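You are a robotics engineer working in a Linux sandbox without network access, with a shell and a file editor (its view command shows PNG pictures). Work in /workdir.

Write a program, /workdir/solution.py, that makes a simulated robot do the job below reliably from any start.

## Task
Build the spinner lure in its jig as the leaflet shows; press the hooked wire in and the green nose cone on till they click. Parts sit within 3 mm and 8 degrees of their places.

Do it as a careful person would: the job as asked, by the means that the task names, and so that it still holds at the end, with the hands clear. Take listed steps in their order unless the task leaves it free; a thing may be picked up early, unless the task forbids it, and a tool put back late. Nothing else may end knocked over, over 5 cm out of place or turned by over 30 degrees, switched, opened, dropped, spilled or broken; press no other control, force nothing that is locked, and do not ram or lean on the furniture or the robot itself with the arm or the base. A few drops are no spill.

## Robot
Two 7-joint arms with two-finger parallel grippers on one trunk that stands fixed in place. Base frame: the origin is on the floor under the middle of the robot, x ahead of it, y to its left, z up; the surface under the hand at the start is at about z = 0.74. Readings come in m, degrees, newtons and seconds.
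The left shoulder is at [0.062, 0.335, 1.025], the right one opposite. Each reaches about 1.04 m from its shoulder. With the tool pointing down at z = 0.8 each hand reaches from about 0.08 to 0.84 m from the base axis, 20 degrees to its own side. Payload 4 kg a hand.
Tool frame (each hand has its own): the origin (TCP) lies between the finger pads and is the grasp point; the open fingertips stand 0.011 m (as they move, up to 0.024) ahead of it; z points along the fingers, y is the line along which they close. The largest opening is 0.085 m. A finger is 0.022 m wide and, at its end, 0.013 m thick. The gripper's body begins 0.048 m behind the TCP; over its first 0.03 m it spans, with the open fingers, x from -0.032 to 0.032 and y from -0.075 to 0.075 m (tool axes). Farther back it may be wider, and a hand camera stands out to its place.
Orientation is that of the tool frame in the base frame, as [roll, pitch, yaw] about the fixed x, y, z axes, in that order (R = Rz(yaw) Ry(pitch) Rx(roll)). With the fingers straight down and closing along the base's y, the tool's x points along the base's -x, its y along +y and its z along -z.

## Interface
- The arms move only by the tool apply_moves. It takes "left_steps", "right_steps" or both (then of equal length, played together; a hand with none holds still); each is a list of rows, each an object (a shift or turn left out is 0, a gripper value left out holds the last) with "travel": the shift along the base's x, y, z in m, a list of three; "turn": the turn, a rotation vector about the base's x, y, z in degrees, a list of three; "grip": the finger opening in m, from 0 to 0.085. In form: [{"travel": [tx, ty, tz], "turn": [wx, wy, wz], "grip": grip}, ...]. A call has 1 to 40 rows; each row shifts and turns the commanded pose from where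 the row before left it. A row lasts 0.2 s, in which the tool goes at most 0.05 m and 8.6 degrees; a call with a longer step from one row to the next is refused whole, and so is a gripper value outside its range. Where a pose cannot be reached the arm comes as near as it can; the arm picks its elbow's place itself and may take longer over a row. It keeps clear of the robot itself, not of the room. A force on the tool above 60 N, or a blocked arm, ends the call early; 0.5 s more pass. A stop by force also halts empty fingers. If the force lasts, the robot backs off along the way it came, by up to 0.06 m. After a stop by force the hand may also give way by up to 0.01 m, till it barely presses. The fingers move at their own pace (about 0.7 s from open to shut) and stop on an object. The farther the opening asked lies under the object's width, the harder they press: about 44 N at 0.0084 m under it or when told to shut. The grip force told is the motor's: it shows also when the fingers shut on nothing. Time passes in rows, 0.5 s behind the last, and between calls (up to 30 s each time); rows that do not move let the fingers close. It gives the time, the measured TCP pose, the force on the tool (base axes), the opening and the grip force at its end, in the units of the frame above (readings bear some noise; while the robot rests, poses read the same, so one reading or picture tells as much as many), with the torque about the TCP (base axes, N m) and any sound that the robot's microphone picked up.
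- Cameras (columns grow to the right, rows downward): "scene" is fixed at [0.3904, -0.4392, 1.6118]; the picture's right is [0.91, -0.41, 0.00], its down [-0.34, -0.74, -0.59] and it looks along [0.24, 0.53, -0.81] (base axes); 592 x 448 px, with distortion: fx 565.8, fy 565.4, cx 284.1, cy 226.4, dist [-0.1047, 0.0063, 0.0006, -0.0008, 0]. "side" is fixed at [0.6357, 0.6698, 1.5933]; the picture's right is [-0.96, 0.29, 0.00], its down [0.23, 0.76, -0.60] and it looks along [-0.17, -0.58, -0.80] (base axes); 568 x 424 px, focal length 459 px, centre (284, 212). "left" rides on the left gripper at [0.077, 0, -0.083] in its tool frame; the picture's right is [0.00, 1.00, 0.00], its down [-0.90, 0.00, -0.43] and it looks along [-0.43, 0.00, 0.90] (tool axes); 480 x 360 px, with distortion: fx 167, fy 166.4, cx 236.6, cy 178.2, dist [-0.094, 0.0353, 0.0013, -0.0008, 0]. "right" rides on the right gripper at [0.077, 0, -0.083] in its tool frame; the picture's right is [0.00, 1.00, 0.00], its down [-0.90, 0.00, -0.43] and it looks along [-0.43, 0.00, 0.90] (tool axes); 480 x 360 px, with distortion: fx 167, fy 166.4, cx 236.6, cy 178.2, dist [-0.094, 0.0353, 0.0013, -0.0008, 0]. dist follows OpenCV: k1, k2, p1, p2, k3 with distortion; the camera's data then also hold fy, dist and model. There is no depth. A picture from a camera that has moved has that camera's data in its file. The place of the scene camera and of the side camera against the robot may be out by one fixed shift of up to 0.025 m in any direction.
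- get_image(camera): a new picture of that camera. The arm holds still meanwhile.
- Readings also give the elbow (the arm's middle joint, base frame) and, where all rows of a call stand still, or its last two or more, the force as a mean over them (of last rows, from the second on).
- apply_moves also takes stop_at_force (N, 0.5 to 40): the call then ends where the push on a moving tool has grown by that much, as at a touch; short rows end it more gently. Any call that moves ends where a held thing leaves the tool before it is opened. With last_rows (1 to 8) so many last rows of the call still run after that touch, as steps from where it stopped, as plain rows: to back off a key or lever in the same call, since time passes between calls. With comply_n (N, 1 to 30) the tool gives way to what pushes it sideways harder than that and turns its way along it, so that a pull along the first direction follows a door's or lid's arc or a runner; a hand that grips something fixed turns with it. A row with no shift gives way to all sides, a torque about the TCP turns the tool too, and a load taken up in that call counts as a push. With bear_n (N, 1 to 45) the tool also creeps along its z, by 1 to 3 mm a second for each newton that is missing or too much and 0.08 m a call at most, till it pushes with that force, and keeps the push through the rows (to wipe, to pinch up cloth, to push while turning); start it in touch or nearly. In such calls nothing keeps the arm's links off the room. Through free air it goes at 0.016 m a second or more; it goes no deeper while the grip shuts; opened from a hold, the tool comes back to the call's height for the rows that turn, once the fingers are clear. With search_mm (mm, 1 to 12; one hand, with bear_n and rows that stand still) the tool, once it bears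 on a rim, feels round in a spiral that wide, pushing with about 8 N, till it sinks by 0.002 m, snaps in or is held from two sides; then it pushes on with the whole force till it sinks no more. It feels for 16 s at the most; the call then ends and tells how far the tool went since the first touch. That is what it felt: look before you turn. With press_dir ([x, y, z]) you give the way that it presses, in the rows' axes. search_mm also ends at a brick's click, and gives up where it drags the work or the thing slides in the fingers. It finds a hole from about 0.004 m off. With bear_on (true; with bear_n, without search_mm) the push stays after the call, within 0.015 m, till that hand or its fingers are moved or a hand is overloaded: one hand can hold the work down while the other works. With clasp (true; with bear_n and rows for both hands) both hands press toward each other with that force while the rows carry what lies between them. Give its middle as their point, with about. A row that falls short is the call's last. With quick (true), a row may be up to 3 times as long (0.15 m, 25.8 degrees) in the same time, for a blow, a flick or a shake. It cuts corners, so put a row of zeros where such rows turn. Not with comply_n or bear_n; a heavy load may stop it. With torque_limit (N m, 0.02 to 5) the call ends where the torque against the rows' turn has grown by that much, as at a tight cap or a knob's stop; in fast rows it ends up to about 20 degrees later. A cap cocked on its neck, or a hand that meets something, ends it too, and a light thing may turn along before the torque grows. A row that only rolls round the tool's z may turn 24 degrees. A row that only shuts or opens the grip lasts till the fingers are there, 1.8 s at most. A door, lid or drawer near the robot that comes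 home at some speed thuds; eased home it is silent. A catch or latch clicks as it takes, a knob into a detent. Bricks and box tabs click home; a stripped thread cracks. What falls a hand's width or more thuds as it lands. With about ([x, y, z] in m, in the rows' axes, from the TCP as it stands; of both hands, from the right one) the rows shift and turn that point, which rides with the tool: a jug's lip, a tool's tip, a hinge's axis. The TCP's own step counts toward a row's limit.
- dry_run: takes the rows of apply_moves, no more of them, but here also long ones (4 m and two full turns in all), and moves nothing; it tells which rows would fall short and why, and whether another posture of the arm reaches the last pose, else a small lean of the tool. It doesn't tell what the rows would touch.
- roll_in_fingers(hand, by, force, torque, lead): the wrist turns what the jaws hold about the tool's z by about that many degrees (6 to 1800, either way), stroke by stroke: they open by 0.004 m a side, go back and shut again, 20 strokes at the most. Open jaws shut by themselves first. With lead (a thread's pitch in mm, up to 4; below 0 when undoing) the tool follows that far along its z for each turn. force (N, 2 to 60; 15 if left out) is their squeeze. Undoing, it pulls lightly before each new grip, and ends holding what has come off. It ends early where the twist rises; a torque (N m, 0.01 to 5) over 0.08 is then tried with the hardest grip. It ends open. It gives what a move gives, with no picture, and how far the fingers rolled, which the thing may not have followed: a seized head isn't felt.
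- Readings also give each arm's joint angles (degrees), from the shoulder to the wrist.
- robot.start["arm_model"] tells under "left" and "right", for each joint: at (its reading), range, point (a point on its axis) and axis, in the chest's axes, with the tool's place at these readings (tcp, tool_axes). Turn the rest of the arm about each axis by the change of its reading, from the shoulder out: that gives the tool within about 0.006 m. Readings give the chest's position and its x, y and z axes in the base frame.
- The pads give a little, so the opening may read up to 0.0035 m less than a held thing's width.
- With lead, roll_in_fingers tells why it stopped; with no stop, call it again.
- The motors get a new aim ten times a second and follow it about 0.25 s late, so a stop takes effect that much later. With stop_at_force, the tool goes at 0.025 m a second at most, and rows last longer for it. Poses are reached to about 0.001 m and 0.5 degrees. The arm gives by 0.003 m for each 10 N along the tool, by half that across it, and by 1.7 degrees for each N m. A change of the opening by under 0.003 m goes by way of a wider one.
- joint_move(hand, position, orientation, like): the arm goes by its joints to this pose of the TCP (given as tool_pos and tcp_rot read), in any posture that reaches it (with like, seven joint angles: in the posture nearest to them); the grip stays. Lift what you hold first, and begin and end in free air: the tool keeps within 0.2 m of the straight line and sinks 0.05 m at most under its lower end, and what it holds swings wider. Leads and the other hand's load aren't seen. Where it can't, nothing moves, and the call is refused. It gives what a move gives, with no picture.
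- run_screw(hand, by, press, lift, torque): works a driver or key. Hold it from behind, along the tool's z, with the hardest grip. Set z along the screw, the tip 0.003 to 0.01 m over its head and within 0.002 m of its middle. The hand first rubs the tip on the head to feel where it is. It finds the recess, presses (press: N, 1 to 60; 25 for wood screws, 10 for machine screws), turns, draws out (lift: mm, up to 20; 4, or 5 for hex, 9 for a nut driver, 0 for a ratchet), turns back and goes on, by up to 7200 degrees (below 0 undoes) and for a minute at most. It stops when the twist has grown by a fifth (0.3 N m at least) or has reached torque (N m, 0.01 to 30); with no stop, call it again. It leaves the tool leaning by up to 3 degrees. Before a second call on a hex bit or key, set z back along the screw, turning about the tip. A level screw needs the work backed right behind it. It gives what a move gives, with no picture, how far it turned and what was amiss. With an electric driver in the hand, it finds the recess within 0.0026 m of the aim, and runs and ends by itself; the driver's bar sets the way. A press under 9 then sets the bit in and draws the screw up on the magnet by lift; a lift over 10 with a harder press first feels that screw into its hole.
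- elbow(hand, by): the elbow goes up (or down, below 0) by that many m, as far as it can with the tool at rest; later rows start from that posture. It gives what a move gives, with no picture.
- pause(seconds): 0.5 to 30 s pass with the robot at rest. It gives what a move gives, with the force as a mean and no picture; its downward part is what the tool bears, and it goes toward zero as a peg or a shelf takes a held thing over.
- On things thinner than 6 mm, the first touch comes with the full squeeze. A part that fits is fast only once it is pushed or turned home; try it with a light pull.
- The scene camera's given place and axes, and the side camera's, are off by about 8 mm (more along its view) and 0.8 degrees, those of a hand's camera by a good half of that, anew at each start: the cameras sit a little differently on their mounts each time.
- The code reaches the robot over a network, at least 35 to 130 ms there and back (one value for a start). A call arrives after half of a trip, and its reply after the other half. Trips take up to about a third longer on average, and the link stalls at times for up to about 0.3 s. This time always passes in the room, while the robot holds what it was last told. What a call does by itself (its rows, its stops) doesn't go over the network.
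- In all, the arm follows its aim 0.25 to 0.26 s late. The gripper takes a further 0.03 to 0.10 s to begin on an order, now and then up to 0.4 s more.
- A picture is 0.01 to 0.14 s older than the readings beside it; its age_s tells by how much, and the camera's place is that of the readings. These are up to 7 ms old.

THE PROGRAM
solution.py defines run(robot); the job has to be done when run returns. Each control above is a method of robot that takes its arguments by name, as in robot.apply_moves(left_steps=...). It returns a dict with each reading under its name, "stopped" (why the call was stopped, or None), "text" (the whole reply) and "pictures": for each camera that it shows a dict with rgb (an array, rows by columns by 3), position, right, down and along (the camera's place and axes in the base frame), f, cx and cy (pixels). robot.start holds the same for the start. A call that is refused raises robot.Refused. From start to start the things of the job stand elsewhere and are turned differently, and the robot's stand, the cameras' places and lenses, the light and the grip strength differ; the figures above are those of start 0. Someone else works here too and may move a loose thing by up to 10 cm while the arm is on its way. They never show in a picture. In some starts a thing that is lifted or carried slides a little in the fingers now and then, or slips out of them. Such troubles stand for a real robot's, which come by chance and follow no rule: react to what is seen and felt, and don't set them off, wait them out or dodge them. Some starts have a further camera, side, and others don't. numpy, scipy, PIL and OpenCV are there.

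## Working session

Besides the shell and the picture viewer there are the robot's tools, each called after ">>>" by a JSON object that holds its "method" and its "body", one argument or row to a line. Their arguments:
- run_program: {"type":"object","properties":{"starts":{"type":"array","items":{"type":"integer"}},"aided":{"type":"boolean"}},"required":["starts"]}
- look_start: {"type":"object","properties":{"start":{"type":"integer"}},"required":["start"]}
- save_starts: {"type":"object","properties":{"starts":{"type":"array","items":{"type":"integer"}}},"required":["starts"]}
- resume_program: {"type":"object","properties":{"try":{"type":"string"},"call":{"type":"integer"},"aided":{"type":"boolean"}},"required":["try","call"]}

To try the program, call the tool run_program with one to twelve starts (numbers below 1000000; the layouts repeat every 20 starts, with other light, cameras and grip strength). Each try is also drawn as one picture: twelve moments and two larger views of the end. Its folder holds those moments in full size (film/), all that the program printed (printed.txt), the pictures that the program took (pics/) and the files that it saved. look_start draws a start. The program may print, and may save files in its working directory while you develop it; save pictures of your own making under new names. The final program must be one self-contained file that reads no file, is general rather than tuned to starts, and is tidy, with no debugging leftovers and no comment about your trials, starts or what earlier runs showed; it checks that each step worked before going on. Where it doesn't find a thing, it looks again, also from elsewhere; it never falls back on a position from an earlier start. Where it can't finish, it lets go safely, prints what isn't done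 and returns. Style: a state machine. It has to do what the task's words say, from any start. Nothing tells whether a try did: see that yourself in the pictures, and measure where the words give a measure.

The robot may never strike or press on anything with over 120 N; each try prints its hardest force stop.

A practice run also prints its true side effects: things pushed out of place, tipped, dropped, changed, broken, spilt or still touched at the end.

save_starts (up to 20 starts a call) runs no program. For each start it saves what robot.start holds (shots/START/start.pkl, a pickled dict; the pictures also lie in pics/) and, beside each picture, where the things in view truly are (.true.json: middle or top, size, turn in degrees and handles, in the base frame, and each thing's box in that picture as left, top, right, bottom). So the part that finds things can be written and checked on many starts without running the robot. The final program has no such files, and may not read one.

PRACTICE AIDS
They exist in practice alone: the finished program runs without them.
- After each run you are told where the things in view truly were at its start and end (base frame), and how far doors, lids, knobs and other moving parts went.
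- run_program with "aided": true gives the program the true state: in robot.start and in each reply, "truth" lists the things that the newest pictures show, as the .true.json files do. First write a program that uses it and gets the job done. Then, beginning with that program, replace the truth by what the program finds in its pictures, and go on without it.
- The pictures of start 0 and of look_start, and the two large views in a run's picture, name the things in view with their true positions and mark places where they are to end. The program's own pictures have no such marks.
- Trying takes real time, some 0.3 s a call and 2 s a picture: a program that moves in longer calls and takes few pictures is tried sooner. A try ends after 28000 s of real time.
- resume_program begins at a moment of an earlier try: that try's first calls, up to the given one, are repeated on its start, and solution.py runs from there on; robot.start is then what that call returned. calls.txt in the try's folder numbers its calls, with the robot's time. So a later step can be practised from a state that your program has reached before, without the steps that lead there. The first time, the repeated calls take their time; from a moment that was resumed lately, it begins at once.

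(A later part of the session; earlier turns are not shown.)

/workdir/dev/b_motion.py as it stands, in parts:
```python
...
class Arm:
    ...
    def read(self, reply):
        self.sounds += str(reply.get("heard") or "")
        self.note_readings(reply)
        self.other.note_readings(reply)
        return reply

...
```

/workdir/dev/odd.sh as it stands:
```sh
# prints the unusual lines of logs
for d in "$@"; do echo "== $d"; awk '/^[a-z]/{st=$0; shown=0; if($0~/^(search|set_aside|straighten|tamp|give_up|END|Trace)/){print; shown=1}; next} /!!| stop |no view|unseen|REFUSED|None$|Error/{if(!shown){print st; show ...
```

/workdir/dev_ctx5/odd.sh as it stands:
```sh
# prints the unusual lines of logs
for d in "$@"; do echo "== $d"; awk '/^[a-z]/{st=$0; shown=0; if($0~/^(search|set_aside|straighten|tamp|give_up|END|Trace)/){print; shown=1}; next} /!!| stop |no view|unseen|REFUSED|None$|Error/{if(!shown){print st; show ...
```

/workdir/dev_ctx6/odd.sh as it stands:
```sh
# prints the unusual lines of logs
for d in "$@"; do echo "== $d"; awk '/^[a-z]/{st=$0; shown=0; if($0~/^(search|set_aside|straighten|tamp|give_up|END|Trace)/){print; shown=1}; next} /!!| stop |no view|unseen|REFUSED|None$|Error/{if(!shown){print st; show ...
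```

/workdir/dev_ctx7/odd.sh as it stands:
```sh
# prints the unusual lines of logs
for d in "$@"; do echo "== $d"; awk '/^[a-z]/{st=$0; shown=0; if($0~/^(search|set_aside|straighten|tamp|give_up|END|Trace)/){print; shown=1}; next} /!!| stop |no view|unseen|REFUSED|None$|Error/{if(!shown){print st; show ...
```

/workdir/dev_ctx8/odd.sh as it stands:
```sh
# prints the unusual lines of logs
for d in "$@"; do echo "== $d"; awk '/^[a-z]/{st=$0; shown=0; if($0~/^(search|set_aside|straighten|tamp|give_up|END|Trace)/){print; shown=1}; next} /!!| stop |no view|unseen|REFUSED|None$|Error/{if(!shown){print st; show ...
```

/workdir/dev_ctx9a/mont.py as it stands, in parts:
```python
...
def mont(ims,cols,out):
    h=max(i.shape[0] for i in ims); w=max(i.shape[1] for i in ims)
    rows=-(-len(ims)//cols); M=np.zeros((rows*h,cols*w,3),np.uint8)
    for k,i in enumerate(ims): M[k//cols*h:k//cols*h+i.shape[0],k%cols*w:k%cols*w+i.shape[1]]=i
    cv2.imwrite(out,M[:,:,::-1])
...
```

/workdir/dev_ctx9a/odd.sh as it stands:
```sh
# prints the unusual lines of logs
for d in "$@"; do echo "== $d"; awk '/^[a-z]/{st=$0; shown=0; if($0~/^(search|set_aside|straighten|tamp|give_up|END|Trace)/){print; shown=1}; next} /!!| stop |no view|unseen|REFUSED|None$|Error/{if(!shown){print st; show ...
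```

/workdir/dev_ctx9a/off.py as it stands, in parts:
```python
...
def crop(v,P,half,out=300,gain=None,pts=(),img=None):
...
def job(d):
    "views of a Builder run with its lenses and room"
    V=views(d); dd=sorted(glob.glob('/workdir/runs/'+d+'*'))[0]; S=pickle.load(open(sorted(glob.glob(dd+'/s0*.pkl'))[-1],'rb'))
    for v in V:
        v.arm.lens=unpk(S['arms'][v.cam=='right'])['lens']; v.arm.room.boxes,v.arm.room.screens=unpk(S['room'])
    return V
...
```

>>> {"method": "run_program", "body": {
  "starts": [140,141,142,143,144,145,146,147,148,149,150,151],
  "aided": true
}}

```text
start 140: the program ran to its end; ended at 745 s after 445 calls; force stops 0; side effects: none; picture: runs/035_start140/film.png
truly, at the start (base frame, m): lure skirt middle [0.514, 0.304, 0.762], turned -109.0 degrees; brass lure body middle [0.547, 0.376, 0.763], turned 143.0 degrees; red bead middle [0.463, 0.431, 0.747], turned 52.0 degrees; lure propeller middle [0.577, 0.426, 0.747], turned -157.0 degrees; yellow bead middle [0.542, 0.058, 0.746], turned -83.0 degrees; hooked wire middle [0.404, 0.323, 0.75], turned 66.0 degrees; nose cone middle [0.669, 0.253, 0.754], turned -156.0 degrees; lure jig middle [0.51, -0.115, 0.766], turned -90.0 degrees; lure parts board middle [0.52, 0.245, 0.761], turned -90.0 degrees
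truly, at the end (base frame, m): lure skirt middle [0.51, -0.101, 0.837], turned -107.0 degrees; brass lure body middle [0.51, -0.101, 0.864], turned 80.0 degrees; red bead middle [0.51, -0.101, 0.885], turned 50.0 degrees; lure propeller middle [0.511, -0.101, 0.9], turned -89.0 degrees; yellow bead middle [0.511, -0.101, 0.913], turned -69.0 degrees; hooked wire middle [0.511, -0.112, 0.843], turned -89.0 degrees; nose cone middle [0.51, -0.101, 0.935], turned 91.0 degrees; yellow beaded hook middle [0.427, -0.408, 0.756], turned -82.0 degrees; blue beaded hook middle [0.512, -0.425, 0.756], turned -96.0 degrees; yellow rig braid middle [0.441, -0.513, 0.75]; blue rig braid middle [0.521, -0.528, 0.75]; rig parts board middle [0.52, -0.525, 0.747], turned -90.0 degrees; red beaded hook middle [0.609, -0.412, 0.756], turned -76.0 degrees; yellow lead weight middle [0.446, -0.597, 0.757], turned -104.0 degrees; red rig braid middle [0.608, -0.519, 0.75]; lure jig middle [0.511, -0.114, 0.766], turned -89.0 degrees
Setback: the board, the jig or the leaflet is not to be seen.
The hooked wire is in place.
The orange skirt is in place.
The brass body is in place.
The red bead is in place.
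The propeller is in place.
The yellow bead is in place.
The nose cone is in place.
The lure is built.

start 141: the program ran to its end; ended at 787 s after 464 calls; force stops 0; side effects: none; picture: runs/035_start141/film.png
truly, at the start (base frame, m): lure skirt middle [0.314, 0.326, 0.762], turned -31.0 degrees; brass lure body middle [0.374, 0.26, 0.763], turned 177.0 degrees; red bead middle [0.5, 0.006, 0.747], turned 163.0 degrees; lure propeller middle [0.362, 0.011, 0.747], turned -167.0 degrees; yellow bead middle [0.49, 0.275, 0.746], turned 77.0 degrees; hooked wire middle [0.592, 0.219, 0.743], turned -100.0 degrees; nose cone middle [0.3, 0.251, 0.763], turned 173.0 degrees; lure jig middle [0.36, -0.165, 0.766], turned -90.0 degrees; lure parts board middle [0.332, 0.212, 0.761], turned -83.0 degrees; lure leaflet middle [0.709, -0.085, 0.873], turned -93.0 degrees
truly, at the end (base frame, m): lure skirt middle [0.361, -0.152, 0.837], turned 45.0 degrees; brass lure body middle [0.36, -0.152, 0.864], turned -165.0 degrees; red bead middle [0.36, -0.152, 0.885], turned -120.0 degrees; lure propeller middle [0.36, -0.152, 0.9], turned -90.0 degrees; yellow bead middle [0.36, -0.152, 0.913], turned 73.0 degrees; hooked wire middle [0.36, -0.163, 0.843], turned -90.0 degrees; nose cone middle [0.36, -0.152, 0.935], turned -89.0 degrees; blue beaded hook middle [0.362, -0.476, 0.756], turned -96.0 degrees; red beaded hook middle [0.459, -0.462, 0.756], turned -76.0 degrees; yellow beaded hook middle [0.277, -0.458, 0.756], turned -82.0 degrees; blue rig braid middle [0.37, -0.578, 0.75]; rig parts board middle [0.37, -0.575, 0.747], turned -90.0 degrees; red rig braid middle [0.458, -0.569, 0.75]; yellow rig braid middle [0.29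, -0.563, 0.75]; yellow lead weight middle [0.296, -0.647, 0.757], turned -104.0 degrees; lure jig middle [0.36, -0.165, 0.766], turned -90.0 degrees
The hooked wire is in place.
The orange skirt is in place.
The brass body is in place.
Setback: the red bead has left the left hand.
The red bead is in place.
The propeller is in place.
The yellow bead is in place.
The nose cone is in place.
The lure is built.

start 142: the program ran to its end; ended at 811 s after 478 calls; force stops 0; side effects: none; picture: runs/035_start142/film.png
truly, at the start (base frame, m): lure skirt middle [0.405, 0.281, 0.753], turned -21.0 degrees; brass lure body middle [0.463, 0.193, 0.763], turned 112.0 degrees; red bead middle [0.523, 0.246, 0.747], turned -123.0 degrees; lure propeller middle [0.482, 0.122, 0.756], turned 88.0 degrees; yellow bead middle [0.586, -0.056, 0.746], turned 74.0 degrees; hooked wire middle [0.385, 0.015, 0.752], turned -145.0 degrees; nose cone middle [0.271, 0.119, 0.763], turned -86.0 degrees; lure jig middle [0.41, -0.265, 0.766], turned -90.0 degrees; lure parts board middle [0.374, 0.058, 0.761], turned -90.0 degrees; lure leaflet middle [0.715, -0.009, 0.873], turned -88.0 degrees
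truly, at the end (base frame, m): lure skirt middle [0.41, -0.251, 0.837], turned 11.0 degrees; brass lure body middle [0.411, -0.251, 0.864], turned 168.0 degrees; red bead middle [0.41, -0.251, 0.885], turned -130.0 degrees; lure propeller middle [0.41, -0.251, 0.9], turned 91.0 degrees; yellow bead middle [0.41, -0.251, 0.913], turned 11.0 degrees; hooked wire middle [0.41, -0.263, 0.843], turned -90.0 degrees; nose cone middle [0.41, -0.251, 0.935], turned -89.0 degrees; blue beaded hook middle [0.412, -0.576, 0.756], turned -96.0 degrees; yellow beaded hook middle [0.327, -0.558, 0.756], turned -82.0 degrees; red beaded hook middle [0.509, -0.562, 0.756], turned -76.0 degrees; yellow rig braid middle [0.34, -0.663, 0.75]; blue rig braid middle [0.42, -0.678, 0.75]; rig parts board middle [0.42, -0.675, 0.747], turned -90.0 degrees; red rig braid middle [0.508, -0.669, 0.75]; yellow lead weight middle [0.346, -0.747, 0.757], turned -104.0 degrees; lure jig middle [0.41, -0.265, 0.766], turned -90.0 degrees
Setback: the hooked wire has left the left hand.
The hooked wire is in place.
The orange skirt is in place.
The brass body is in place.
The red bead is in place.
The propeller is in place.
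The yellow bead is in place.
Setback: the left arm was stopped: stopped (left hand): the held thing left the tool; the commanded pose is now the measured one.
The nose cone is in place.
The lure is built.

start 143: the program ran to its end; ended at 704 s after 441 calls; force stops 0; side effects: none; picture: runs/035_start143/film.png
truly, at the start (base frame, m): lure skirt middle [0.538, -0.019, 0.762], turned 43.0 degrees; brass lure body middle [0.378, 0.131, 0.754], turned -48.0 degrees; red bead middle [0.72, 0.135, 0.747], turned 40.0 degrees; lure propeller middle [0.432, 0.183, 0.756], turned -138.0 degrees; yellow bead middle [0.366, 0.083, 0.746], turned -94.0 degrees; hooked wire middle [0.601, -0.049, 0.749], turned 178.0 degrees; nose cone middle [0.36, 0.048, 0.754], turned -117.0 degrees; lure jig middle [0.51, -0.265, 0.766], turned -90.0 degrees; lure parts board middle [0.529, 0.093, 0.761], turned -88.0 degrees; lure leaflet middle [0.825, -0.134, 0.873], turned -89.0 degrees
truly, at the end (base frame, m): lure skirt middle [0.51, -0.251, 0.837], turned 73.0 degrees; brass lure body middle [0.51, -0.251, 0.864], turned -4.0 degrees; red bead middle [0.51, -0.251, 0.885], turned 23.0 degrees; lure propeller middle [0.51, -0.251, 0.9], turned -89.0 degrees; yellow bead middle [0.51, -0.251, 0.913], turned -48.0 degrees; hooked wire middle [0.511, -0.262, 0.843], turned -90.0 degrees; nose cone middle [0.511, -0.251, 0.935], turned -89.0 degrees; yellow beaded hook middle [0.427, -0.558, 0.756], turned -82.0 degrees; blue beaded hook middle [0.513, -0.575, 0.756], turned -96.0 degrees; yellow rig braid middle [0.441, -0.663, 0.75]; rig parts board middle [0.52, -0.675, 0.747], turned -90.0 degrees; red beaded hook middle [0.609, -0.562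, 0.756], turned -76.0 degrees; yellow lead weight middle [0.446, -0.747, 0.757], turned -104.0 degrees; red rig braid middle [0.608, -0.669, 0.75]; lure jig middle [0.511, -0.264, 0.766], turned -90.0 degrees; blue lead weight middle [0.52, -0.772, 0.757], turned -80.0 degrees
The hooked wire is in place.
Setback: the orange skirt has left the left hand.
The orange skirt is in place.
The brass body is in place.
The red bead is in place.
The propeller is in place.
The yellow bead is in place.
The nose cone is in place.
The lure is built.

start 144: the program ran to its end; ended at 1438 s after 922 calls; force stops 0; side effects: none; picture: runs/035_start144/film.png
truly, at the start (base frame, m): lure skirt middle [0.568, 0.236, 0.753], turned -2.0 degrees; brass lure body middle [0.364, 0.116, 0.763], turned -128.0 degrees; red bead middle [0.426, 0.162, 0.756], turned 111.0 degrees; lure propeller middle [0.27, 0.312, 0.747], turned 83.0 degrees; yellow bead middle [0.492, 0.082, 0.755], turned -22.0 degrees; hooked wire middle [0.52, 0.322, 0.751], turned -116.0 degrees; nose cone middle [0.62, 0.093, 0.754], turned 43.0 degrees; lure jig middle [0.41, -0.165, 0.766], turned -90.0 degrees; lure parts board middle [0.42, 0.195, 0.761], turned -90.0 degrees; lure leaflet middle [0.798, 0.029, 0.873], turned -87.0 degrees
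truly, at the end (base frame, m): lure skirt middle [0.41, -0.151, 0.837], turned 12.0 degrees; brass lure body middle [0.41, -0.152, 0.864], turned 76.0 degrees; red bead middle [0.41, -0.152, 0.885], turned 127.0 degrees; lure propeller middle [0.41, -0.152, 0.9], turned 92.0 degrees; yellow bead middle [0.41, -0.152, 0.913], turned 2.0 degrees; hooked wire middle [0.41, -0.163, 0.843], turned -89.0 degrees; nose cone middle [0.41, -0.152, 0.935], turned -90.0 degrees; blue beaded hook middle [0.412, -0.476, 0.756], turned -96.0 degrees; yellow beaded hook middle [0.327, -0.458, 0.756], turned -82.0 degrees; red beaded hook middle [0.509, -0.462, 0.756], turned -76.0 degrees; yellow rig braid middle [0.34, -0.563, 0.75]; blue rig braid middle [0.42, -0.578, 0.75]; rig parts board middle [0.42, -0.575, 0.747], turned -90.0 degrees; yellow lead weight middle [0.346, -0.647, 0.757], turned -104.0 degrees; lure jig middle [0.41, -0.165, 0.766], turned -90.0 degrees; blue lead weight middle [0.42, -0.672, 0.757], turned -80.0 degrees
The hooked wire is in place.
Setback: the left arm was stopped: stopped (left hand): the held thing left the tool; the commanded pose is now the measured one.
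The orange skirt is in place.
Setback: the left arm was stopped: stopped (left hand): the held thing left the tool; the commanded pose is now the measured one.
The brass body is in place.
The red bead is in place.
The propeller is in place.
The yellow bead is in place.
Setback: the nose cone does not click.
Setback: the nose cone does not click.
Setback: the nose cone does not click.
Setback: the nose cone does not click.
Setback: the nose cone does not click.
Setback: the nose cone does not click.
Setback: the nose cone does not click.
Setback: the nose cone does not click.
The nose cone is in place.
The lure is built.

start 145: the program ran to its end; ended at 977 s after 573 calls; force stops 0; side effects: none; picture: runs/035_start145/film.png
truly, at the start (base frame, m): lure skirt middle [0.312, 0.182, 0.762], turned -126.0 degrees; brass lure body middle [0.536, -0.003, 0.754], turned 161.0 degrees; red bead middle [0.562, 0.155, 0.747], turned -139.0 degrees; lure propeller middle [0.453, 0.021, 0.747], turned 157.0 degrees; yellow bead middle [0.338, 0.395, 0.746], turned -105.0 degrees; hooked wire middle [0.515, 0.375, 0.743], turned 85.0 degrees; nose cone middle [0.378, 0.081, 0.763], turned -142.0 degrees; lure jig middle [0.41, -0.165, 0.766], turned -90.0 degrees; lure parts board middle [0.42, 0.195, 0.761], turned -90.0 degrees; lure leaflet middle [0.738, 0.035, 0.873], turned -78.0 degrees
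truly, at the end (base frame, m): lure skirt middle [0.411, -0.15, 0.837], turned -67.0 degrees; brass lure body middle [0.411, -0.151, 0.864], turned 148.0 degrees; red bead middle [0.411, -0.151, 0.885], turned -166.0 degrees; lure propeller middle [0.411, -0.15, 0.9], turned -87.0 degrees; yellow bead middle [0.411, -0.151, 0.913], turned -76.0 degrees; hooked wire middle [0.411, -0.161, 0.843], turned -88.0 degrees; nose cone middle [0.411, -0.15, 0.935], turned -88.0 degrees; blue beaded hook middle [0.412, -0.476, 0.756], turned -96.0 degrees; yellow beaded hook middle [0.327, -0.458, 0.756], turned -82.0 degrees; red beaded hook middle [0.509, -0.462, 0.756], turned -76.0 degrees; yellow rig braid middle [0.341, -0.563, 0.75]; blue rig braid middle [0.421, -0.578, 0.75]; rig parts board middle [0.42, -0.575, 0.747], turned -90.0 degrees; yellow lead weight middle [0.346, -0.647, 0.757], turned -104.0 degrees; lure jig middle [0.411, -0.163, 0.766], turned -88.0 degrees; lure parts board middle [0.42, 0.195, 0.761], turned -90.0 degrees
Setback: the left arm was stopped: stopped (left hand): the held thing left the tool; the commanded pose is now the measured one.
The hooked wire is in place.
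The orange skirt is in place.
Setback: the brass body has left the left hand.
The brass body is in place.
The red bead is in place.
The propeller is in place.
The yellow bead is in place.
The nose cone is in place.
The lure is built.

start 146: the program ran to its end; ended at 716 s after 433 calls; force stops 0; side effects: none; picture: runs/035_start146/film.png
truly, at the start (base frame, m): lure skirt middle [0.541, 0.057, 0.762], turned 58.0 degrees; brass lure body middle [0.399, -0.001, 0.754], turned -40.0 degrees; red bead middle [0.661, 0.22, 0.747], turned -72.0 degrees; lure propeller middle [0.568, 0.349, 0.747], turned 0.0 degrees; yellow bead middle [0.377, 0.292, 0.746], turned -53.0 degrees; hooked wire middle [0.396, 0.185, 0.749], turned 92.0 degrees; nose cone middle [0.525, 0.183, 0.763], turned 84.0 degrees; lure jig middle [0.51, -0.215, 0.766], turned -90.0 degrees; lure parts board middle [0.52, 0.145, 0.761], turned -90.0 degrees; lure leaflet middle [0.831, -0.148, 0.873], turned -109.0 degrees
truly, at the end (base frame, m): lure skirt middle [0.51, -0.2, 0.837], turned 75.0 degrees; brass lure body middle [0.511, -0.201, 0.864], turned 37.0 degrees; red bead middle [0.511, -0.201, 0.885], turned -53.0 degrees; lure propeller middle [0.511, -0.2, 0.9], turned -86.0 degrees; yellow bead middle [0.51, -0.2, 0.913], turned -8.0 degrees; hooked wire middle [0.511, -0.211, 0.843], turned -87.0 degrees; nose cone middle [0.511, -0.2, 0.935], turned 90.0 degrees; yellow beaded hook middle [0.427, -0.508, 0.756], turned -82.0 degrees; blue beaded hook middle [0.512, -0.525, 0.756], turned -96.0 degrees; yellow rig braid middle [0.441, -0.613, 0.75]; rig parts board middle [0.52, -0.625, 0.747], turned -90.0 degrees; red beaded hook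 middle [0.609, -0.512, 0.756], turned -76.0 degrees; yellow lead weight middle [0.446, -0.697, 0.757], turned -104.0 degrees; red rig braid middle [0.608, -0.619, 0.75]; lure jig middle [0.511, -0.213, 0.766], turned -89.0 degrees; lure parts board middle [0.52, 0.15, 0.761], turned -91.0 degrees
The hooked wire is in place.
The orange skirt is in place.
The brass body is in place.
The red bead is in place.
The propeller is in place.
The yellow bead is in place.
The nose cone is in place.
The lure is built.

start 147: the program ran to its end; ended at 612 s after 381 calls; force stops 0; side effects: none; picture: runs/035_start147/film.png
truly, at the start (base frame, m): lure skirt middle [0.66, 0.365, 0.753], turned -12.0 degrees; brass lure body middle [0.684, 0.184, 0.754], turned 88.0 degrees; red bead middle [0.504, 0.23, 0.756], turned 83.0 degrees; lure propeller middle [0.525, 0.052, 0.756], turned 43.0 degrees; yellow bead middle [0.488, 0.144, 0.755], turned 120.0 degrees; hooked wire middle [0.495, 0.349, 0.75], turned -174.0 degrees; nose cone middle [0.392, 0.043, 0.754], turned -1.0 degrees; lure jig middle [0.51, -0.165, 0.766], turned -90.0 degrees; lure parts board middle [0.52, 0.195, 0.761], turned -90.0 degrees; lure leaflet middle [0.802, -0.103, 0.873], turned -86.0 degrees
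truly, at the end (base frame, m): lure skirt middle [0.511, -0.151, 0.837], turned -57.0 degrees; brass lure body middle [0.511, -0.152, 0.864], turned 75.0 degrees; red bead middle [0.511, -0.151, 0.885], turned 99.0 degrees; lure propeller middle [0.511, -0.151, 0.9], turned 93.0 degrees; yellow bead middle [0.511, -0.152, 0.913], turned 138.0 degrees; hooked wire middle [0.51, -0.162, 0.843], turned -90.0 degrees; nose cone middle [0.51, -0.151, 0.935], turned 88.0 degrees; yellow beaded hook middle [0.427, -0.458, 0.756], turned -82.0 degrees; blue beaded hook middle [0.512, -0.476, 0.756], turned -96.0 degrees; yellow rig braid middle [0.44, -0.563, 0.75]; rig parts board middle [0.52, -0.575, 0.747], turned -90.0 degrees; red beaded hook middle [0.609, -0.462, 0.756], turned -76.0 degrees; yellow lead weight middle [0.446, -0.647, 0.757], turned -104.0 degrees; red rig braid middle [0.608, -0.569, 0.75]; lure jig middle [0.51, -0.164, 0.766], turned -90.0 degrees; lure parts board middle [0.52, 0.195, 0.761], turned -90.0 degrees
The hooked wire is in place.
The orange skirt is in place.
The brass body is in place.
The red bead is in place.
The propeller is in place.
The yellow bead is in place.
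The nose cone is in place.
The lure is built.

start 148: the program ran to its end; ended at 885 s after 487 calls; force stops 0; side effects: none; picture: runs/035_start148/film.png
truly, at the start (base frame, m): lure skirt middle [0.34, 0.19, 0.753], turned 151.0 degrees; brass lure body middle [0.405, 0.427, 0.754], turned 18.0 degrees; red bead middle [0.616, 0.301, 0.747], turned -142.0 degrees; lure propeller middle [0.353, 0.235, 0.749], turned 14.0 degrees; yellow bead middle [0.45, 0.363, 0.755], turned 30.0 degrees; hooked wire middle [0.35, 0.143, 0.747], turned -26.0 degrees; nose cone middle [0.33, 0.378, 0.754], turned 136.0 degrees; lure jig middle [0.46, -0.115, 0.766], turned -90.0 degrees; lure parts board middle [0.47, 0.245, 0.761], turned -90.0 degrees; lure leaflet middle [0.76, -0.022, 0.873], turned -86.0 degrees
truly, at the end (base frame, m): lure skirt middle [0.46, -0.102, 0.837], turned -134.0 degrees; brass lure body middle [0.46, -0.102, 0.864], turned 15.0 degrees; red bead middle [0.46, -0.102, 0.885], turned 42.0 degrees; lure propeller middle [0.46, -0.102, 0.9], turned 92.0 degrees; yellow bead middle [0.46, -0.102, 0.913], turned 27.0 degrees; hooked wire middle [0.46, -0.113, 0.843], turned -89.0 degrees; nose cone middle [0.46, -0.102, 0.935], turned -91.0 degrees; yellow beaded hook middle [0.377, -0.408, 0.756], turned -82.0 degrees; blue beaded hook middle [0.462, -0.426, 0.756], turned -96.0 degrees; yellow rig braid middle [0.39, -0.513, 0.75]; red beaded hook middle [0.559, -0.412, 0.756], turned -76.0 degrees; blue rig braid middle [0.47, -0.528, 0.75]; rig parts board middle [0.47, -0.525, 0.747], turned -90.0 degrees; yellow lead weight middle [0.396, -0.597, 0.757], turned -104.0 degrees; red rig braid middle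 [0.558, -0.519, 0.75]; lure jig middle [0.46, -0.115, 0.766], turned -90.0 degrees
The hooked wire is in place.
The orange skirt is in place.
The brass body is in place.
Setback: the left arm was stopped: stopped (left hand): the held thing left the tool; the commanded pose is now the measured one.
The red bead is in place.
The propeller is in place.
The yellow bead is in place.
The nose cone is in place.
The lure is built.

start 149: the program ran to its end; ended at 723 s after 427 calls; force stops 0; side effects: none; picture: runs/035_start149/film.png
truly, at the start (base frame, m): lure skirt middle [0.299, -0.059, 0.758], turned -157.0 degrees; brass lure body middle [0.294, 0.087, 0.754], turned -107.0 degrees; red bead middle [0.391, 0.061, 0.756], turned -82.0 degrees; lure propeller middle [0.41, 0.213, 0.749], turned -102.0 degrees; yellow bead middle [0.552, 0.088, 0.746], turned -175.0 degrees; hooked wire middle [0.334, 0.235, 0.745], turned 171.0 degrees; nose cone middle [0.469, 0.241, 0.754], turned 158.0 degrees; lure jig middle [0.41, -0.315, 0.766], turned -90.0 degrees; lure leaflet middle [0.77, -0.14, 0.873], turned -90.0 degrees; lure parts board middle [0.42, 0.045, 0.761], turned -90.0 degrees
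truly, at the end (base frame, m): lure skirt middle [0.416, -0.298, 0.837], turned -75.0 degrees; brass lure body middle [0.416, -0.297, 0.864], turned -33.0 degrees; red bead middle [0.416, -0.297, 0.885], turned -37.0 degrees; lure propeller middle [0.416, -0.298, 0.9], turned 91.0 degrees; yellow bead middle [0.416, -0.297, 0.913], turned 97.0 degrees; hooked wire middle [0.416, -0.309, 0.843], turned -92.0 degrees; nose cone middle [0.416, -0.298, 0.935], turned -93.0 degrees; blue beaded hook middle [0.412, -0.626, 0.756], turned -96.0 degrees; yellow beaded hook middle [0.327, -0.608, 0.756], turned -82.0 degrees; red beaded hook middle [0.509, -0.612, 0.756], turned -76.0 degrees; yellow rig braid middle [0.34, -0.713, 0.75]; blue rig braid middle [0.42, -0.728, 0.75]; rig parts board middle [0.42, -0.725, 0.747], turned -90.0 degrees; yellow lead weight middle [0.346, -0.797, 0.757], turned -104.0 degrees; lure jig middle [0.416, -0.311, 0.766], turned -91.0 degrees; lure parts board middle [0.42, 0.045, 0.761], turned -90.0 degrees
The hooked wire is in place.
The orange skirt is in place.
The brass body is in place.
The red bead is in place.
The propeller is in place.
The yellow bead is in place.
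The nose cone is in place.
The lure is built.

start 150: the program ran to its end; ended at 600 s after 376 calls; force stops 0; side effects: none; picture: runs/035_start150/film.png
truly, at the start (base frame, m): lure skirt middle [0.663, 0.026, 0.753], turned -14.0 degrees; brass lure body middle [0.521, 0.086, 0.763], turned -129.0 degrees; red bead middle [0.368, 0.216, 0.747], turned 113.0 degrees; lure propeller middle [0.47, 0.125, 0.756], turned -8.0 degrees; yellow bead middle [0.623, 0.046, 0.755], turned -93.0 degrees; hooked wire middle [0.676, 0.301, 0.746], turned -34.0 degrees; nose cone middle [0.667, 0.174, 0.754], turned -54.0 degrees; lure jig middle [0.51, -0.215, 0.766], turned -90.0 degrees; lure parts board middle [0.52, 0.145, 0.761], turned -90.0 degrees; yellow beaded hook middle [0.427, -0.508, 0.756], turned -82.0 degrees; blue beaded hook middle [0.512, -0.525, 0.756], turned -96.0 degrees; red beaded hook middle [0.609, -0.512, 0.756], turned -76.0 degrees
truly, at the end (base frame, m): lure skirt middle [0.51, -0.201, 0.837], turned -103.0 degrees; brass lure body middle [0.51, -0.202, 0.864], turned -110.0 degrees; red bead middle [0.511, -0.202, 0.885], turned 160.0 degrees; lure propeller middle [0.511, -0.202, 0.9], turned 92.0 degrees; yellow bead middle [0.511, -0.201, 0.913], turned -92.0 degrees; hooked wire middle [0.511, -0.212, 0.843], turned -89.0 degrees; nose cone middle [0.511, -0.201, 0.935], turned -88.0 degrees; yellow beaded hook middle [0.427, -0.508, 0.756], turned -82.0 degrees; blue beaded hook middle [0.512, -0.525, 0.756], turned -96.0 degrees; yellow rig braid middle [0.441, -0.613, 0.75]; rig parts board middle [0.52, -0.625, 0.747], turned -90.0 degrees; red beaded hook middle [0.609, -0.512, 0.756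], turned -76.0 degrees; yellow lead weight middle [0.446, -0.697, 0.757], turned -104.0 degrees; red rig braid middle [0.608, -0.619, 0.75]; lure jig middle [0.511, -0.214, 0.766], turned -89.0 degrees; lure parts board middle [0.52, 0.145, 0.761], turned -90.0 degrees
The hooked wire is in place.
The orange skirt is in place.
The brass body is in place.
The red bead is in place.
The propeller is in place.
The yellow bead is in place.
The nose cone is in place.
The lure is built.

start 151: the program ran to its end; ended at 1058 s after 623 calls; force stops 0; side effects: none; picture: runs/035_start151/film.png
truly, at the start (base frame, m): lure skirt middle [0.593, 0.201, 0.753], turned -179.0 degrees; brass lure body middle [0.28, 0.266, 0.754], turned 154.0 degrees; red bead middle [0.351, 0.178, 0.757], turned 11.0 degrees; lure propeller middle [0.52, 0.124, 0.756], turned 168.0 degrees; yellow bead middle [0.522, -0.028, 0.748], turned 69.0 degrees; hooked wire middle [0.408, -0.016, 0.748], turned 111.0 degrees; nose cone middle [0.391, 0.055, 0.763], turned 36.0 degrees; lure parts board middle [0.42, 0.145, 0.761], turned -90.0 degrees; lure jig middle [0.41, -0.215, 0.766], turned -90.0 degrees; lure leaflet middle [0.758, 0.029, 0.873], turned -79.0 degrees
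truly, at the end (base frame, m): lure skirt middle [0.41, -0.202, 0.837], turned 62.0 degrees; brass lure body middle [0.411, -0.202, 0.864], turned -134.0 degrees; red bead middle [0.411, -0.202, 0.885], turned 111.0 degrees; lure propeller middle [0.411, -0.202, 0.9], turned 93.0 degrees; yellow bead middle [0.411, -0.202, 0.913], turned 81.0 degrees; hooked wire middle [0.41, -0.212, 0.843], turned -90.0 degrees; nose cone middle [0.41, -0.201, 0.935], turned -95.0 degrees; blue beaded hook middle [0.412, -0.526, 0.756], turned -96.0 degrees; yellow beaded hook middle [0.327, -0.508, 0.756], turned -82.0 degrees; red beaded hook middle [0.509, -0.512, 0.756], turned -76.0 degrees; yellow rig braid middle [0.34, -0.613, 0.75]; blue rig braid middle [0.42, -0.628, 0.75]; rig parts board middle [0.42, -0.625, 0.747], turned -90.0 degrees; red rig braid middle [0.508, -0.619, 0.75]; yellow lead weight middle [0.346, -0.697, 0.757], turned -104.0 degrees; lure jig middle [0.41, -0.214, 0.766], turned -89.0 degrees
The hooked wire is in place.
The orange skirt is in place.
The brass body is in place.
Setback: the left arm was stopped: stopped (left hand): the held thing left the tool; the commanded pose is now the measured one.
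The red bead is in place.
The propeller is in place.
The yellow bead is in place.
Setback: the left hand has no proper hold of the nose cone.
The nose cone is in place.
The lure is built.
```

```bash
cd /workdir/runs; awk '/locate:nose cone/{f=1} f' 035_start144/log.txt | cut -c1-140 | sed 's/ cpu[0-9]*//' | (head -52; echo ...; tail -32); head -12 035_start140/log.txt | cut -c1-200
```

```text
locate:nose cone c471 p93 t815
  at [-0.2 -0.4 -0.5] tilt 0/0 yaw 0 pick
pick:nose cone c478 p95 t826
  grasp l cost 0.0 open 31/15 head 42 tilt 38 [-5.1 -0.  17.1]
  gap 14.5 [-0.3  0.1 -0.4]
thread:nose cone c490 p96 t850
  shaft 3 [ 0.1 -1.3  0. ] dir -0.7 tilt 0.0 roll 0
  load(3) [ 0.1 -4.   1.8] tilt 22/0 yaw 52 moved [4.2 0.2 1. ] [ 39. -21. -33.] gap 14.5
thread:nose cone c506 p99 t878
  shaft 3 [ 0.4 -0.6  0. ] dir -0.9 tilt 0.0 roll 0
  load(3) [-1.  -1.  -2.4] tilt 17/23 yaw -2 moved [-5.  -0.5 -2.1] [-29.  16.  24.] gap 14.2
thread:nose cone c518 p102 t898
  shaft 3 [ 0.1 -0.2  0. ] dir -0.6 tilt 0.0 roll -0
  load(3) [-0.1 -0.2  0.5] tilt 0/6 yaw -2 moved [ 0.   0.4 -0.5] [-1. -0.  1.] gap 14.2
    felt [ 410.6 -150.6  933.5] [-0.6 -0.3  1.3] ('stopped in row 1 (left hand): it sank and bears again, or is held from two sides; the com
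press_cone:nose cone c532 p105 t918
  skew 1.9 true -88.0 -90.0
  pressed False [ 410.7 -151.   931.3] 34.1
check:nose cone c551 p106 t934
  seated [-1.3 -1.2  0.2] tilt 0/5 yaw 1 skew 2.5 true -88.0 [-0.  -0.4  1.7]
check_eye:nose cone c553 p108 t934
  seated [-1.  -0.7 -0.1] tilt 0/5 yaw -1 skew 0.5 true -88.0 [-0.6 -0.1  1.4]
  eye -> tamp
tamp:nose cone c557 p110 t939
  gap 0.0 [-0.2  0.5 -0.6]
    r stop  short 12.0 F [-1.2 -1.  23.1] load None 
  pressed False [ 412.2 -151.3  860.5] 23.9
    r stop  short 12.2 F [0.  0.3 0.7] load None 
  !! the nose cone does not click
recover:nose cone c584 p110 t974
check:nose cone c584 p110 t974
    unseen nose cone
  seated None None None
  shaft 3 [ 0.7 -0.3  0. ] dir -0.3 tilt 0.0 roll -0
  seated [-1.3 -0.2 -0.3] tilt 0/6 yaw -1 skew 0.0 true -88.0 [-1.1 -0.9  1.1]
check_eye:nose cone c594 p115 t988
  seated [-0.9  0.2 -0.3] tilt 0/6 yaw -2 skew -0.5 true -88.0 [-1.4 -0.5  1.2]
  eye -> tamp
tamp:nose cone c597 p117 t992
  gap 0.1 [-0.2  0.2  0.3]
    r stop  short 12.5 F [-1.5 -1.6 25.7] load None 
  pressed False [ 413.6 -151.2  860.4] 26.8
    r stop  short 12.2 F [-0.1 -0.7 -0.4] load None 
  !! the nose cone does not click
recover:nose cone c624 p117 t1029
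check:nose cone c624 p117 t1029
    unseen nose cone
  seated None None None
  shaft 3 [0.4 0.1 0. ] dir -0.5 tilt 0.0 roll -0
  seated [-0.5  0.  -0.2] tilt 0/4 yaw -1 skew 0.0 true -88.0 [-0.9 -0.9  1.3]
check_eye:nose cone c634 p122 t1042
  seated [-0.2 -0.1 -0.3] tilt 0/4 yaw -1 skew 0.0 true -88.0 [-0.8 -0.5  1.2]
...
    r stop  short 12.6 F [-0.9 -0.3 25.9] load None 
  pressed False [ 413.1 -149.7  860.3] 24.1
    r stop  short 12.9 F [ 0.7 -0.4  0.4] load None 
  !! the nose cone does not click
recover:nose cone c860 p159 t1351
check:nose cone c860 p159 t1351
    unseen nose cone
  seated None None None
  shaft 3 [0.7 0.2 0. ] dir -0.5 tilt 0.0 roll -0
  seated [-0.1 -0.3  0.2] tilt 0/3 yaw -4 skew 0.0 true -85.0 [-0.6 -0.7  1.7]
check_eye:nose cone c870 p164 t1365
  seated [-0.4 -0.4  0.1] tilt 0/3 yaw 3 skew 7.0 true -85.0 [-0.4 -1.   1.6]
  eye -> pick
pick:nose cone c873 p166 t1370
  grasp l cost 0.0 open 31/15 head -88 tilt 38 [-4.7 -0.  16.7]
  gap 15.1 [-0.1 -0.4 -0.5]
thread:nose cone c884 p167 t1392
  shaft 3 [ 0.2 -0.4  0. ] dir -0.6 tilt 0.0 roll -0
  load(3) [-0.1 -0.2  0. ] tilt 0/3 yaw 0 moved [-0.3 -0.2  0.4] [-1.  0.  1.] gap 15.1
    felt [ 410.2 -150.7  933.1] [-0.1 -2.4  1.7] ('stopped in row 1 (left hand): it sank and bears again, or is held from two sides; the com
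press_cone:nose cone c900 p170 t1414
  skew -5.2 true -90.0 -90.0
    l  snap short 4.5 F [-2.4 -0.8  8.7] load [ 410.7 -150.9  931.7] 
  pressed True [ 410.5 -150.9  931.7] 34.0
check:nose cone c911 p171 t1424
  seated [-0.7  0.1  0.3] tilt 0/0 yaw 1 skew 1.0 true -90.0 [-0.5 -0.8  1.8]
check_blades:nose cone c913 p173 t1424
  seated [-0.3 -0.7  1.2] yaw -0 tilt 0/0 skew 1.4 true 92.0 [ 0.3 -0.4  1.1]
  TRUE [0.41, -0.152, 0.935] -90.0 0 jig [0.41, -0.165] -90.0
next_thing:nose cone c917 p175 t1428
finish: c918 p175 t1432
END t1438 calls 919 pics 175 {'get_image': (175, 189), 'joint_move': (294, 797), 'apply_moves': (450, 991)}
find_workplace:hooked wire c0 p0 t0 cpu0
  !! the board, the jig or the leaflet is not to be seen
recover:hooked wire c14 p8 t33 cpu8
find_workplace:hooked wire c14 p8 t33 cpu8
  board [-0. -5.  0.] 0.0 jig [ -7.4 -10.   -0. ] 0.2 leaflets [array([ 0.91, -0.06,  0.83])]
calibrate_hands:hooked wire c20 p12 t39 cpu10
  jig(12) [-0.1 -0.7 -0. ] 0.1
  places(5) hook [-0.6  0.3 -0.1] dir -0.0 tilt -0.8 roll 2 | oran [-0.1  0.6 -0.5] tilt 0/0 | bras [0.2 0.5 1.1] tilt 0/0 | red  [-0.3  0.2  1.5] tilt 0/180 | prop [0.1 0.7 0.8] yaw -1 tilt 2/0 | yel
  board [-0.2  0.4  0. ] -0.0 holder [0.055 0.105 0.017] [7, 5]
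locate:hooked wire c40 p20 t80 cpu18
  at [ 1.4 -0.9  0.8] dir -0.3 tilt -0.1 roll 3 pick
pick:hooked wire c45 p22 t96 cpu18
```

```bash
cd /workdir/runs; W=120 sh ../dev/odd.sh 035_start14[0-35-9] 035_start15* | grep -v "r stop snap\|l stop snap" | head -150
```

```text
== 035_start140
find_workplace:hooked wire c0 p0 t0
  !! the board, the jig or the leaflet is not to be seen
set_aside:propeller c241 p55 t434
== 035_start141
calibrate_hands:hooked wire c6 p4 t18
    no view left [0.335 0.126 0.749] [-25 -37 -13]
slide_down:orange skirt c133 p26 t275
    l stop  short 12.3 F [1.1 0.4 0.3] load [ 359.5 -152.3  850.7] 
thread:red bead c209 p39 t387
  !! the red bead has left the left hand
check:red bead c219 p39 t404
    unseen red bead
  seated None None None
    unseen red bead
  seated None None None
search:red bead c234 p46 t427
locate:propeller c288 p57 t519
    no view left [0.333 0.132 0.749] [-25 -37 -13]
straighten:nose cone c448 p90 t760
== 035_start142
hand_over:hooked wire c42 p15 t76
  !! the hooked wire has left the left hand
search:hooked wire c61 p20 t124
insert:hooked wire c105 p29 t204
    REFUSED joint_move left it found no way there; nothing moved
slide_down:yellow bead c343 p72 t588
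    l stop  short 11.9 F [ 2.1 -2.8 -1.1] load [ 410.  -252.2  926.9] 
thread:nose cone c369 p77 t636
  !! the left arm was stopped: stopped (left hand): the held thing left the tool; the commanded pose is now the measured
search:nose cone c380 p79 t663
set_aside:nose cone c401 p85 t698
== 035_start143
hand_over:hooked wire c46 p15 t95
    REFUSED joint_move left it found no way there; nothing moved
    REFUSED joint_move left it found no way there; nothing moved
    REFUSED joint_move left it found no way there; nothing moved
thread:orange skirt c118 p24 t220
  !! the orange skirt has left the left hand
check:orange skirt c127 p24 t235
    unseen orange skirt
  seated None None None
    unseen orange skirt
  seated None None None
search:orange skirt c142 p31 t262
    no view left [ 0.511 -0.252  0.74 ] [50 25 75]
== 035_start145
hand_over:hooked wire c46 p15 t95
  !! the left arm was stopped: stopped (left hand): the held thing left the tool; the commanded pose is now the measured
search:hooked wire c54 p17 t117
locate:hooked wire c60 p20 t132
    no view left [0.519 0.205 0.752] [  68. -112.   43.]
    no view left [0.519 0.205 0.752] [-180 -160 -140]
    no view right [0.519 0.205 0.752] [  68. -112.   43.]
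    no view right [0.519 0.205 0.752] [-180 -160 -140]
search:hooked wire c61 p20 t145
thread:brass body c200 p43 t382
  !! the brass body has left the left hand
check:brass body c208 p43 t397
    unseen brass body
  seated None None None
    unseen brass body
  seated None None None
search:brass body c222 p50 t420
set_aside:brass body c242 p56 t450
set_aside:propeller c394 p84 t705
straighten:propeller c461 p95 t820
== 035_start146
search:yellow bead c274 p55 t472
straighten:nose cone c407 p88 t675
straighten:nose cone c417 p90 t689
== 035_start147
slide_down:orange skirt c136 p27 t246
    l stop  short 8.0 F [ 0.   0.3 -0.4] load [ 510.4 -152.1  846.7] 
== 035_start148
hand_over:hooked wire c44 p15 t101
    REFUSED joint_move left it found no way there; nothing moved
search:brass body c142 p29 t277
thread:red bead c210 p45 t402
  !! the left arm was stopped: stopped (left hand): the held thing left the tool; the commanded pose is now the measured
search:red bead c222 p47 t434
slide_down:red bead c278 p57 t536
    l stop  short 39.8 F [ 0.8  1.1 -0.1] load [ 460.1 -101.4  926.9] 
    l stop  short 36.1 F [-0.1 -0.2  0.1] load [ 460.4 -101.5  923.2] 
set_aside:propeller c299 p62 t584
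straighten:nose cone c470 p92 t858
== 035_start149
slide_down:orange skirt c154 p31 t280
    l stop  short 25.6 F [-1.   0.5 -0.7] load [ 415.9 -299.2  864.2] 
    l stop  short 24.5 F [0.4 0.6 0.1] load [ 415.9 -299.2  863.1] 
    l stop  short 22.5 F [ 0.4  1.5 -1.3] load [ 415.9 -299.4  861.1] 
set_aside:propeller c258 p52 t445
== 035_start150
slide_down:orange skirt c136 p27 t251
    l stop  short 19.5 F [0.3 1.  0.4] load [ 510.8 -201.9  857.7] 
== 035_start151
thread:red bead c215 p40 t389
  !! the left arm was stopped: stopped (left hand): the held thing left the tool; the commanded pose is now the measured
set_aside:propeller c280 p58 t496
straighten:propeller c349 p69 t606
set_aside:nose cone c424 p82 t719
    l stop  short 1.4 F [-0.1 -0.5  0. ] load [492.3 -17.8 761.8] 
set_aside:nose cone c457 p86 t769
    l stop  short 4.8 F [0.2 0.4 0.2] load [446.9 -67.  764.9] 
search:nose cone c481 p89 t815
set_aside:nose cone c498 p95 t841
  !! the left hand has no proper hold of the nose cone
search:nose cone c519 p98 t885
set_aside:nose cone c538 p104 t915
thread:nose cone c575 p108 t993
    REFUSED joint_move left it found no way there; nothing moved
```

```bash
cd /workdir/runs; awk '/locate:nose cone/{f=1} f' 035_start151/log.txt | cut -c1-140 | sed 's/ cpu[0-9]*//' | head -44;  awk '/locate:orange/{f=1} f' 035_start149/log.txt | cut -c1-170 | sed 's/ cpu[0-9]*//' | head -24
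cat > /tmp/a.py <<'E'
exec(open('/workdir/dev/off.py').read())
ims=[]
V=job('035_start144')
for i in (95,96,97,98):
    v=V[i]; t=v.truth['nose cone']; print(i,v.cam,v.tag,t['centre'],t['yaw'],t['tilt'])
    ims.append(crop(v,V[98].truth['nose cone']['centre'] if i>95 else t['centre'],0.028,300))
V=job('035_start151')
for i in (79,80,81,82):
    v=V[i]; t=v.truth['nose cone']; print(i,v.cam,v.tag,t['centre'],t['yaw'],t['tilt'])
    ims.append(crop(v,t['centre'],0.028,300))
mont(ims,4,'/tmp/m.png')
E
python3 /tmp/a.py
```

```text
locate:nose cone c413 p79 t703
  at [-2.7 -1.1  1.1] tilt 94/98 yaw 14 pick
pick:nose cone c424 p82 t719
set_aside:nose cone c424 p82 t719
  grasp l cost 9.6 open 22/15 head 40 tilt 0 [-7.   0.1 17.6]
  gap 15.0 [0.4 0.7 0.3]
    l stop  short 1.4 F [-0.1 -0.5  0. ] load [492.3 -17.8 761.8] 
  laid [ -5.7 -14.8   5.8] tilt 35/90 yaw 55 lean 35
locate:nose cone c446 p83 t754
  at [-2.4 -1.7  1.4] tilt 78/90 yaw 23 pick
pick:nose cone c457 p86 t769
set_aside:nose cone c457 p86 t769
  grasp l cost 1.7 open 31/15 head -130 tilt 55 [-7.   0.1 18.6]
  gap 14.6 [-0.5  0.5  0.2]
    l stop  short 4.8 F [0.2 0.4 0.2] load [446.9 -67.  764.9] 
  laid [-18.1 -14.    7.9] tilt 4/90 yaw 52 lean 4
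locate:nose cone c476 p87 t809
  at [-18.1 -14.    7.9] tilt 4/90 yaw 52 search
search:nose cone c481 p89 t815
  places(3) nose [-2.5 -0.7  0.9] tilt 113/90 yaw -39
locate:nose cone c488 p92 t828
  at [-3.1 -1.1  0.3] tilt 79/90 yaw 20 pick
pick:nose cone c498 p95 t841
set_aside:nose cone c498 p95 t841
  grasp l cost 2.2 open 31/15 head -150 tilt 45 [-7.   0.1 19.6]
  gap 0.0 [ 0.1 -0.1  0.9]
  !! the left hand has no proper hold of the nose cone
recover:nose cone c507 p96 t863
locate:nose cone c511 p96 t873
  at [-88.2 -26.9   1.3] tilt 79/90 yaw 31 search
search:nose cone c519 p98 t885
  places(3) nose [-2.4 -0.8  1. ] tilt 102/90 yaw -37
locate:nose cone c527 p101 t899
  at [-3.  -0.5  1.4] tilt 83/90 yaw 22 pick
pick:nose cone c538 p104 t915
set_aside:nose cone c538 p104 t915
  grasp l cost 3.2 open 31/15 head 21 tilt 7 [-3.8 -0.  19. ]
  gap 14.8 [-0.4  0.1  0.7]
  laid [ 1.9 -6.3  2.2] tilt 21/0 yaw 70 lean 21
locate:nose cone c559 p105 t960
  at [-0.   0.1 -0.5] tilt 0/0 yaw 1 pick
pick:nose cone c566 p107 t979
  grasp l cost 0.0 open 31/15 head -114 tilt 38 [-5.1 -0.  17.1]
  gap 14.6 [ 0.1  0.  -0.1]
locate:orange skirt c94 p21 t179
  at [ 0.4 -0.7 -1.6] tilt 30/29 pick
pick:orange skirt c104 p24 t193
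  grasp l cost 0.0 open 42/26 head -178 tilt 8 [-3.2 -0.  14.2]
  gap 26.1 [ 0.  -0.7 -0.5]
thread:orange skirt c118 p25 t210
  shaft 3 [ 0.3  0.2 -0. ] dir 1.1 tilt 0.0 roll 0
  load(3) [0.7 0.3 0. ] tilt 0/5 moved [ 2.   0.4 -2. ] [ 0.  0. -0.] gap 26.1
    felt [ 415.2 -299.2  920.1] [ 0.3  0.2 -1.2] ('stopped in row 1 (left hand): it sank and bears again, or is held from two sides; the commanded pose is now th', None)
  shaft 3 [ 0.3  0.2 -0. ] dir 0.9 tilt 0.0 roll 0
  load(3) [ 0.9 -0.1  0.2] tilt 0/4 moved [ 0.1 -0.4  0.4] [-0. -0.  0.] gap 26.1
    felt [ 415.8 -299.   866.4] [0.  0.5 0.3] ('', None)
slide_down:orange skirt c154 p31 t280
    l stop  short 25.6 F [-1.   0.5 -0.7] load [ 415.9 -299.2  864.2] 
    l stop  short 24.5 F [0.4 0.6 0.1] load [ 415.9 -299.2  863.1] 
    l stop  short 22.5 F [ 0.4  1.5 -1.3] load [ 415.9 -299.4  861.1] 
check:orange skirt c160 p31 t287
  seated [-0.6  0.1 -0.8] tilt 0/0 False [ 0.2 -0.3 -0.8]
  TRUE [0.415, -0.299, 0.837] -76.0 0 jig [0.415, -0.312] -92.0
next_thing:orange skirt c162 p33 t287
locate:brass body c163 p33 t290
  at [-0.4 -0.   0. ] tilt 0/0 pick
pick:brass body c170 p35 t301
  grasp l cost 0.0 open 35/19 head -165 tilt 38 [-2.6  0.  14.6]
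95 left pick:nose cone [0.62, 0.093, 0.754] 43.0 0
96 right thread:nose cone [0.409, -0.152, 0.959] -89.0 0
97 right thread:nose cone [0.409, -0.152, 0.959] -89.0 0
98 left thread:nose cone [0.409, -0.152, 0.959] -89.0 0
79 left locate:nose cone [0.623, -0.006, 0.747] -77.0 98
80 left locate:nose cone [0.623, -0.006, 0.747] -77.0 98
81 left locate:nose cone [0.623, -0.006, 0.747] -77.0 98
82 left set_aside:nose cone [0.623, -0.006, 0.747] -77.0 98
```

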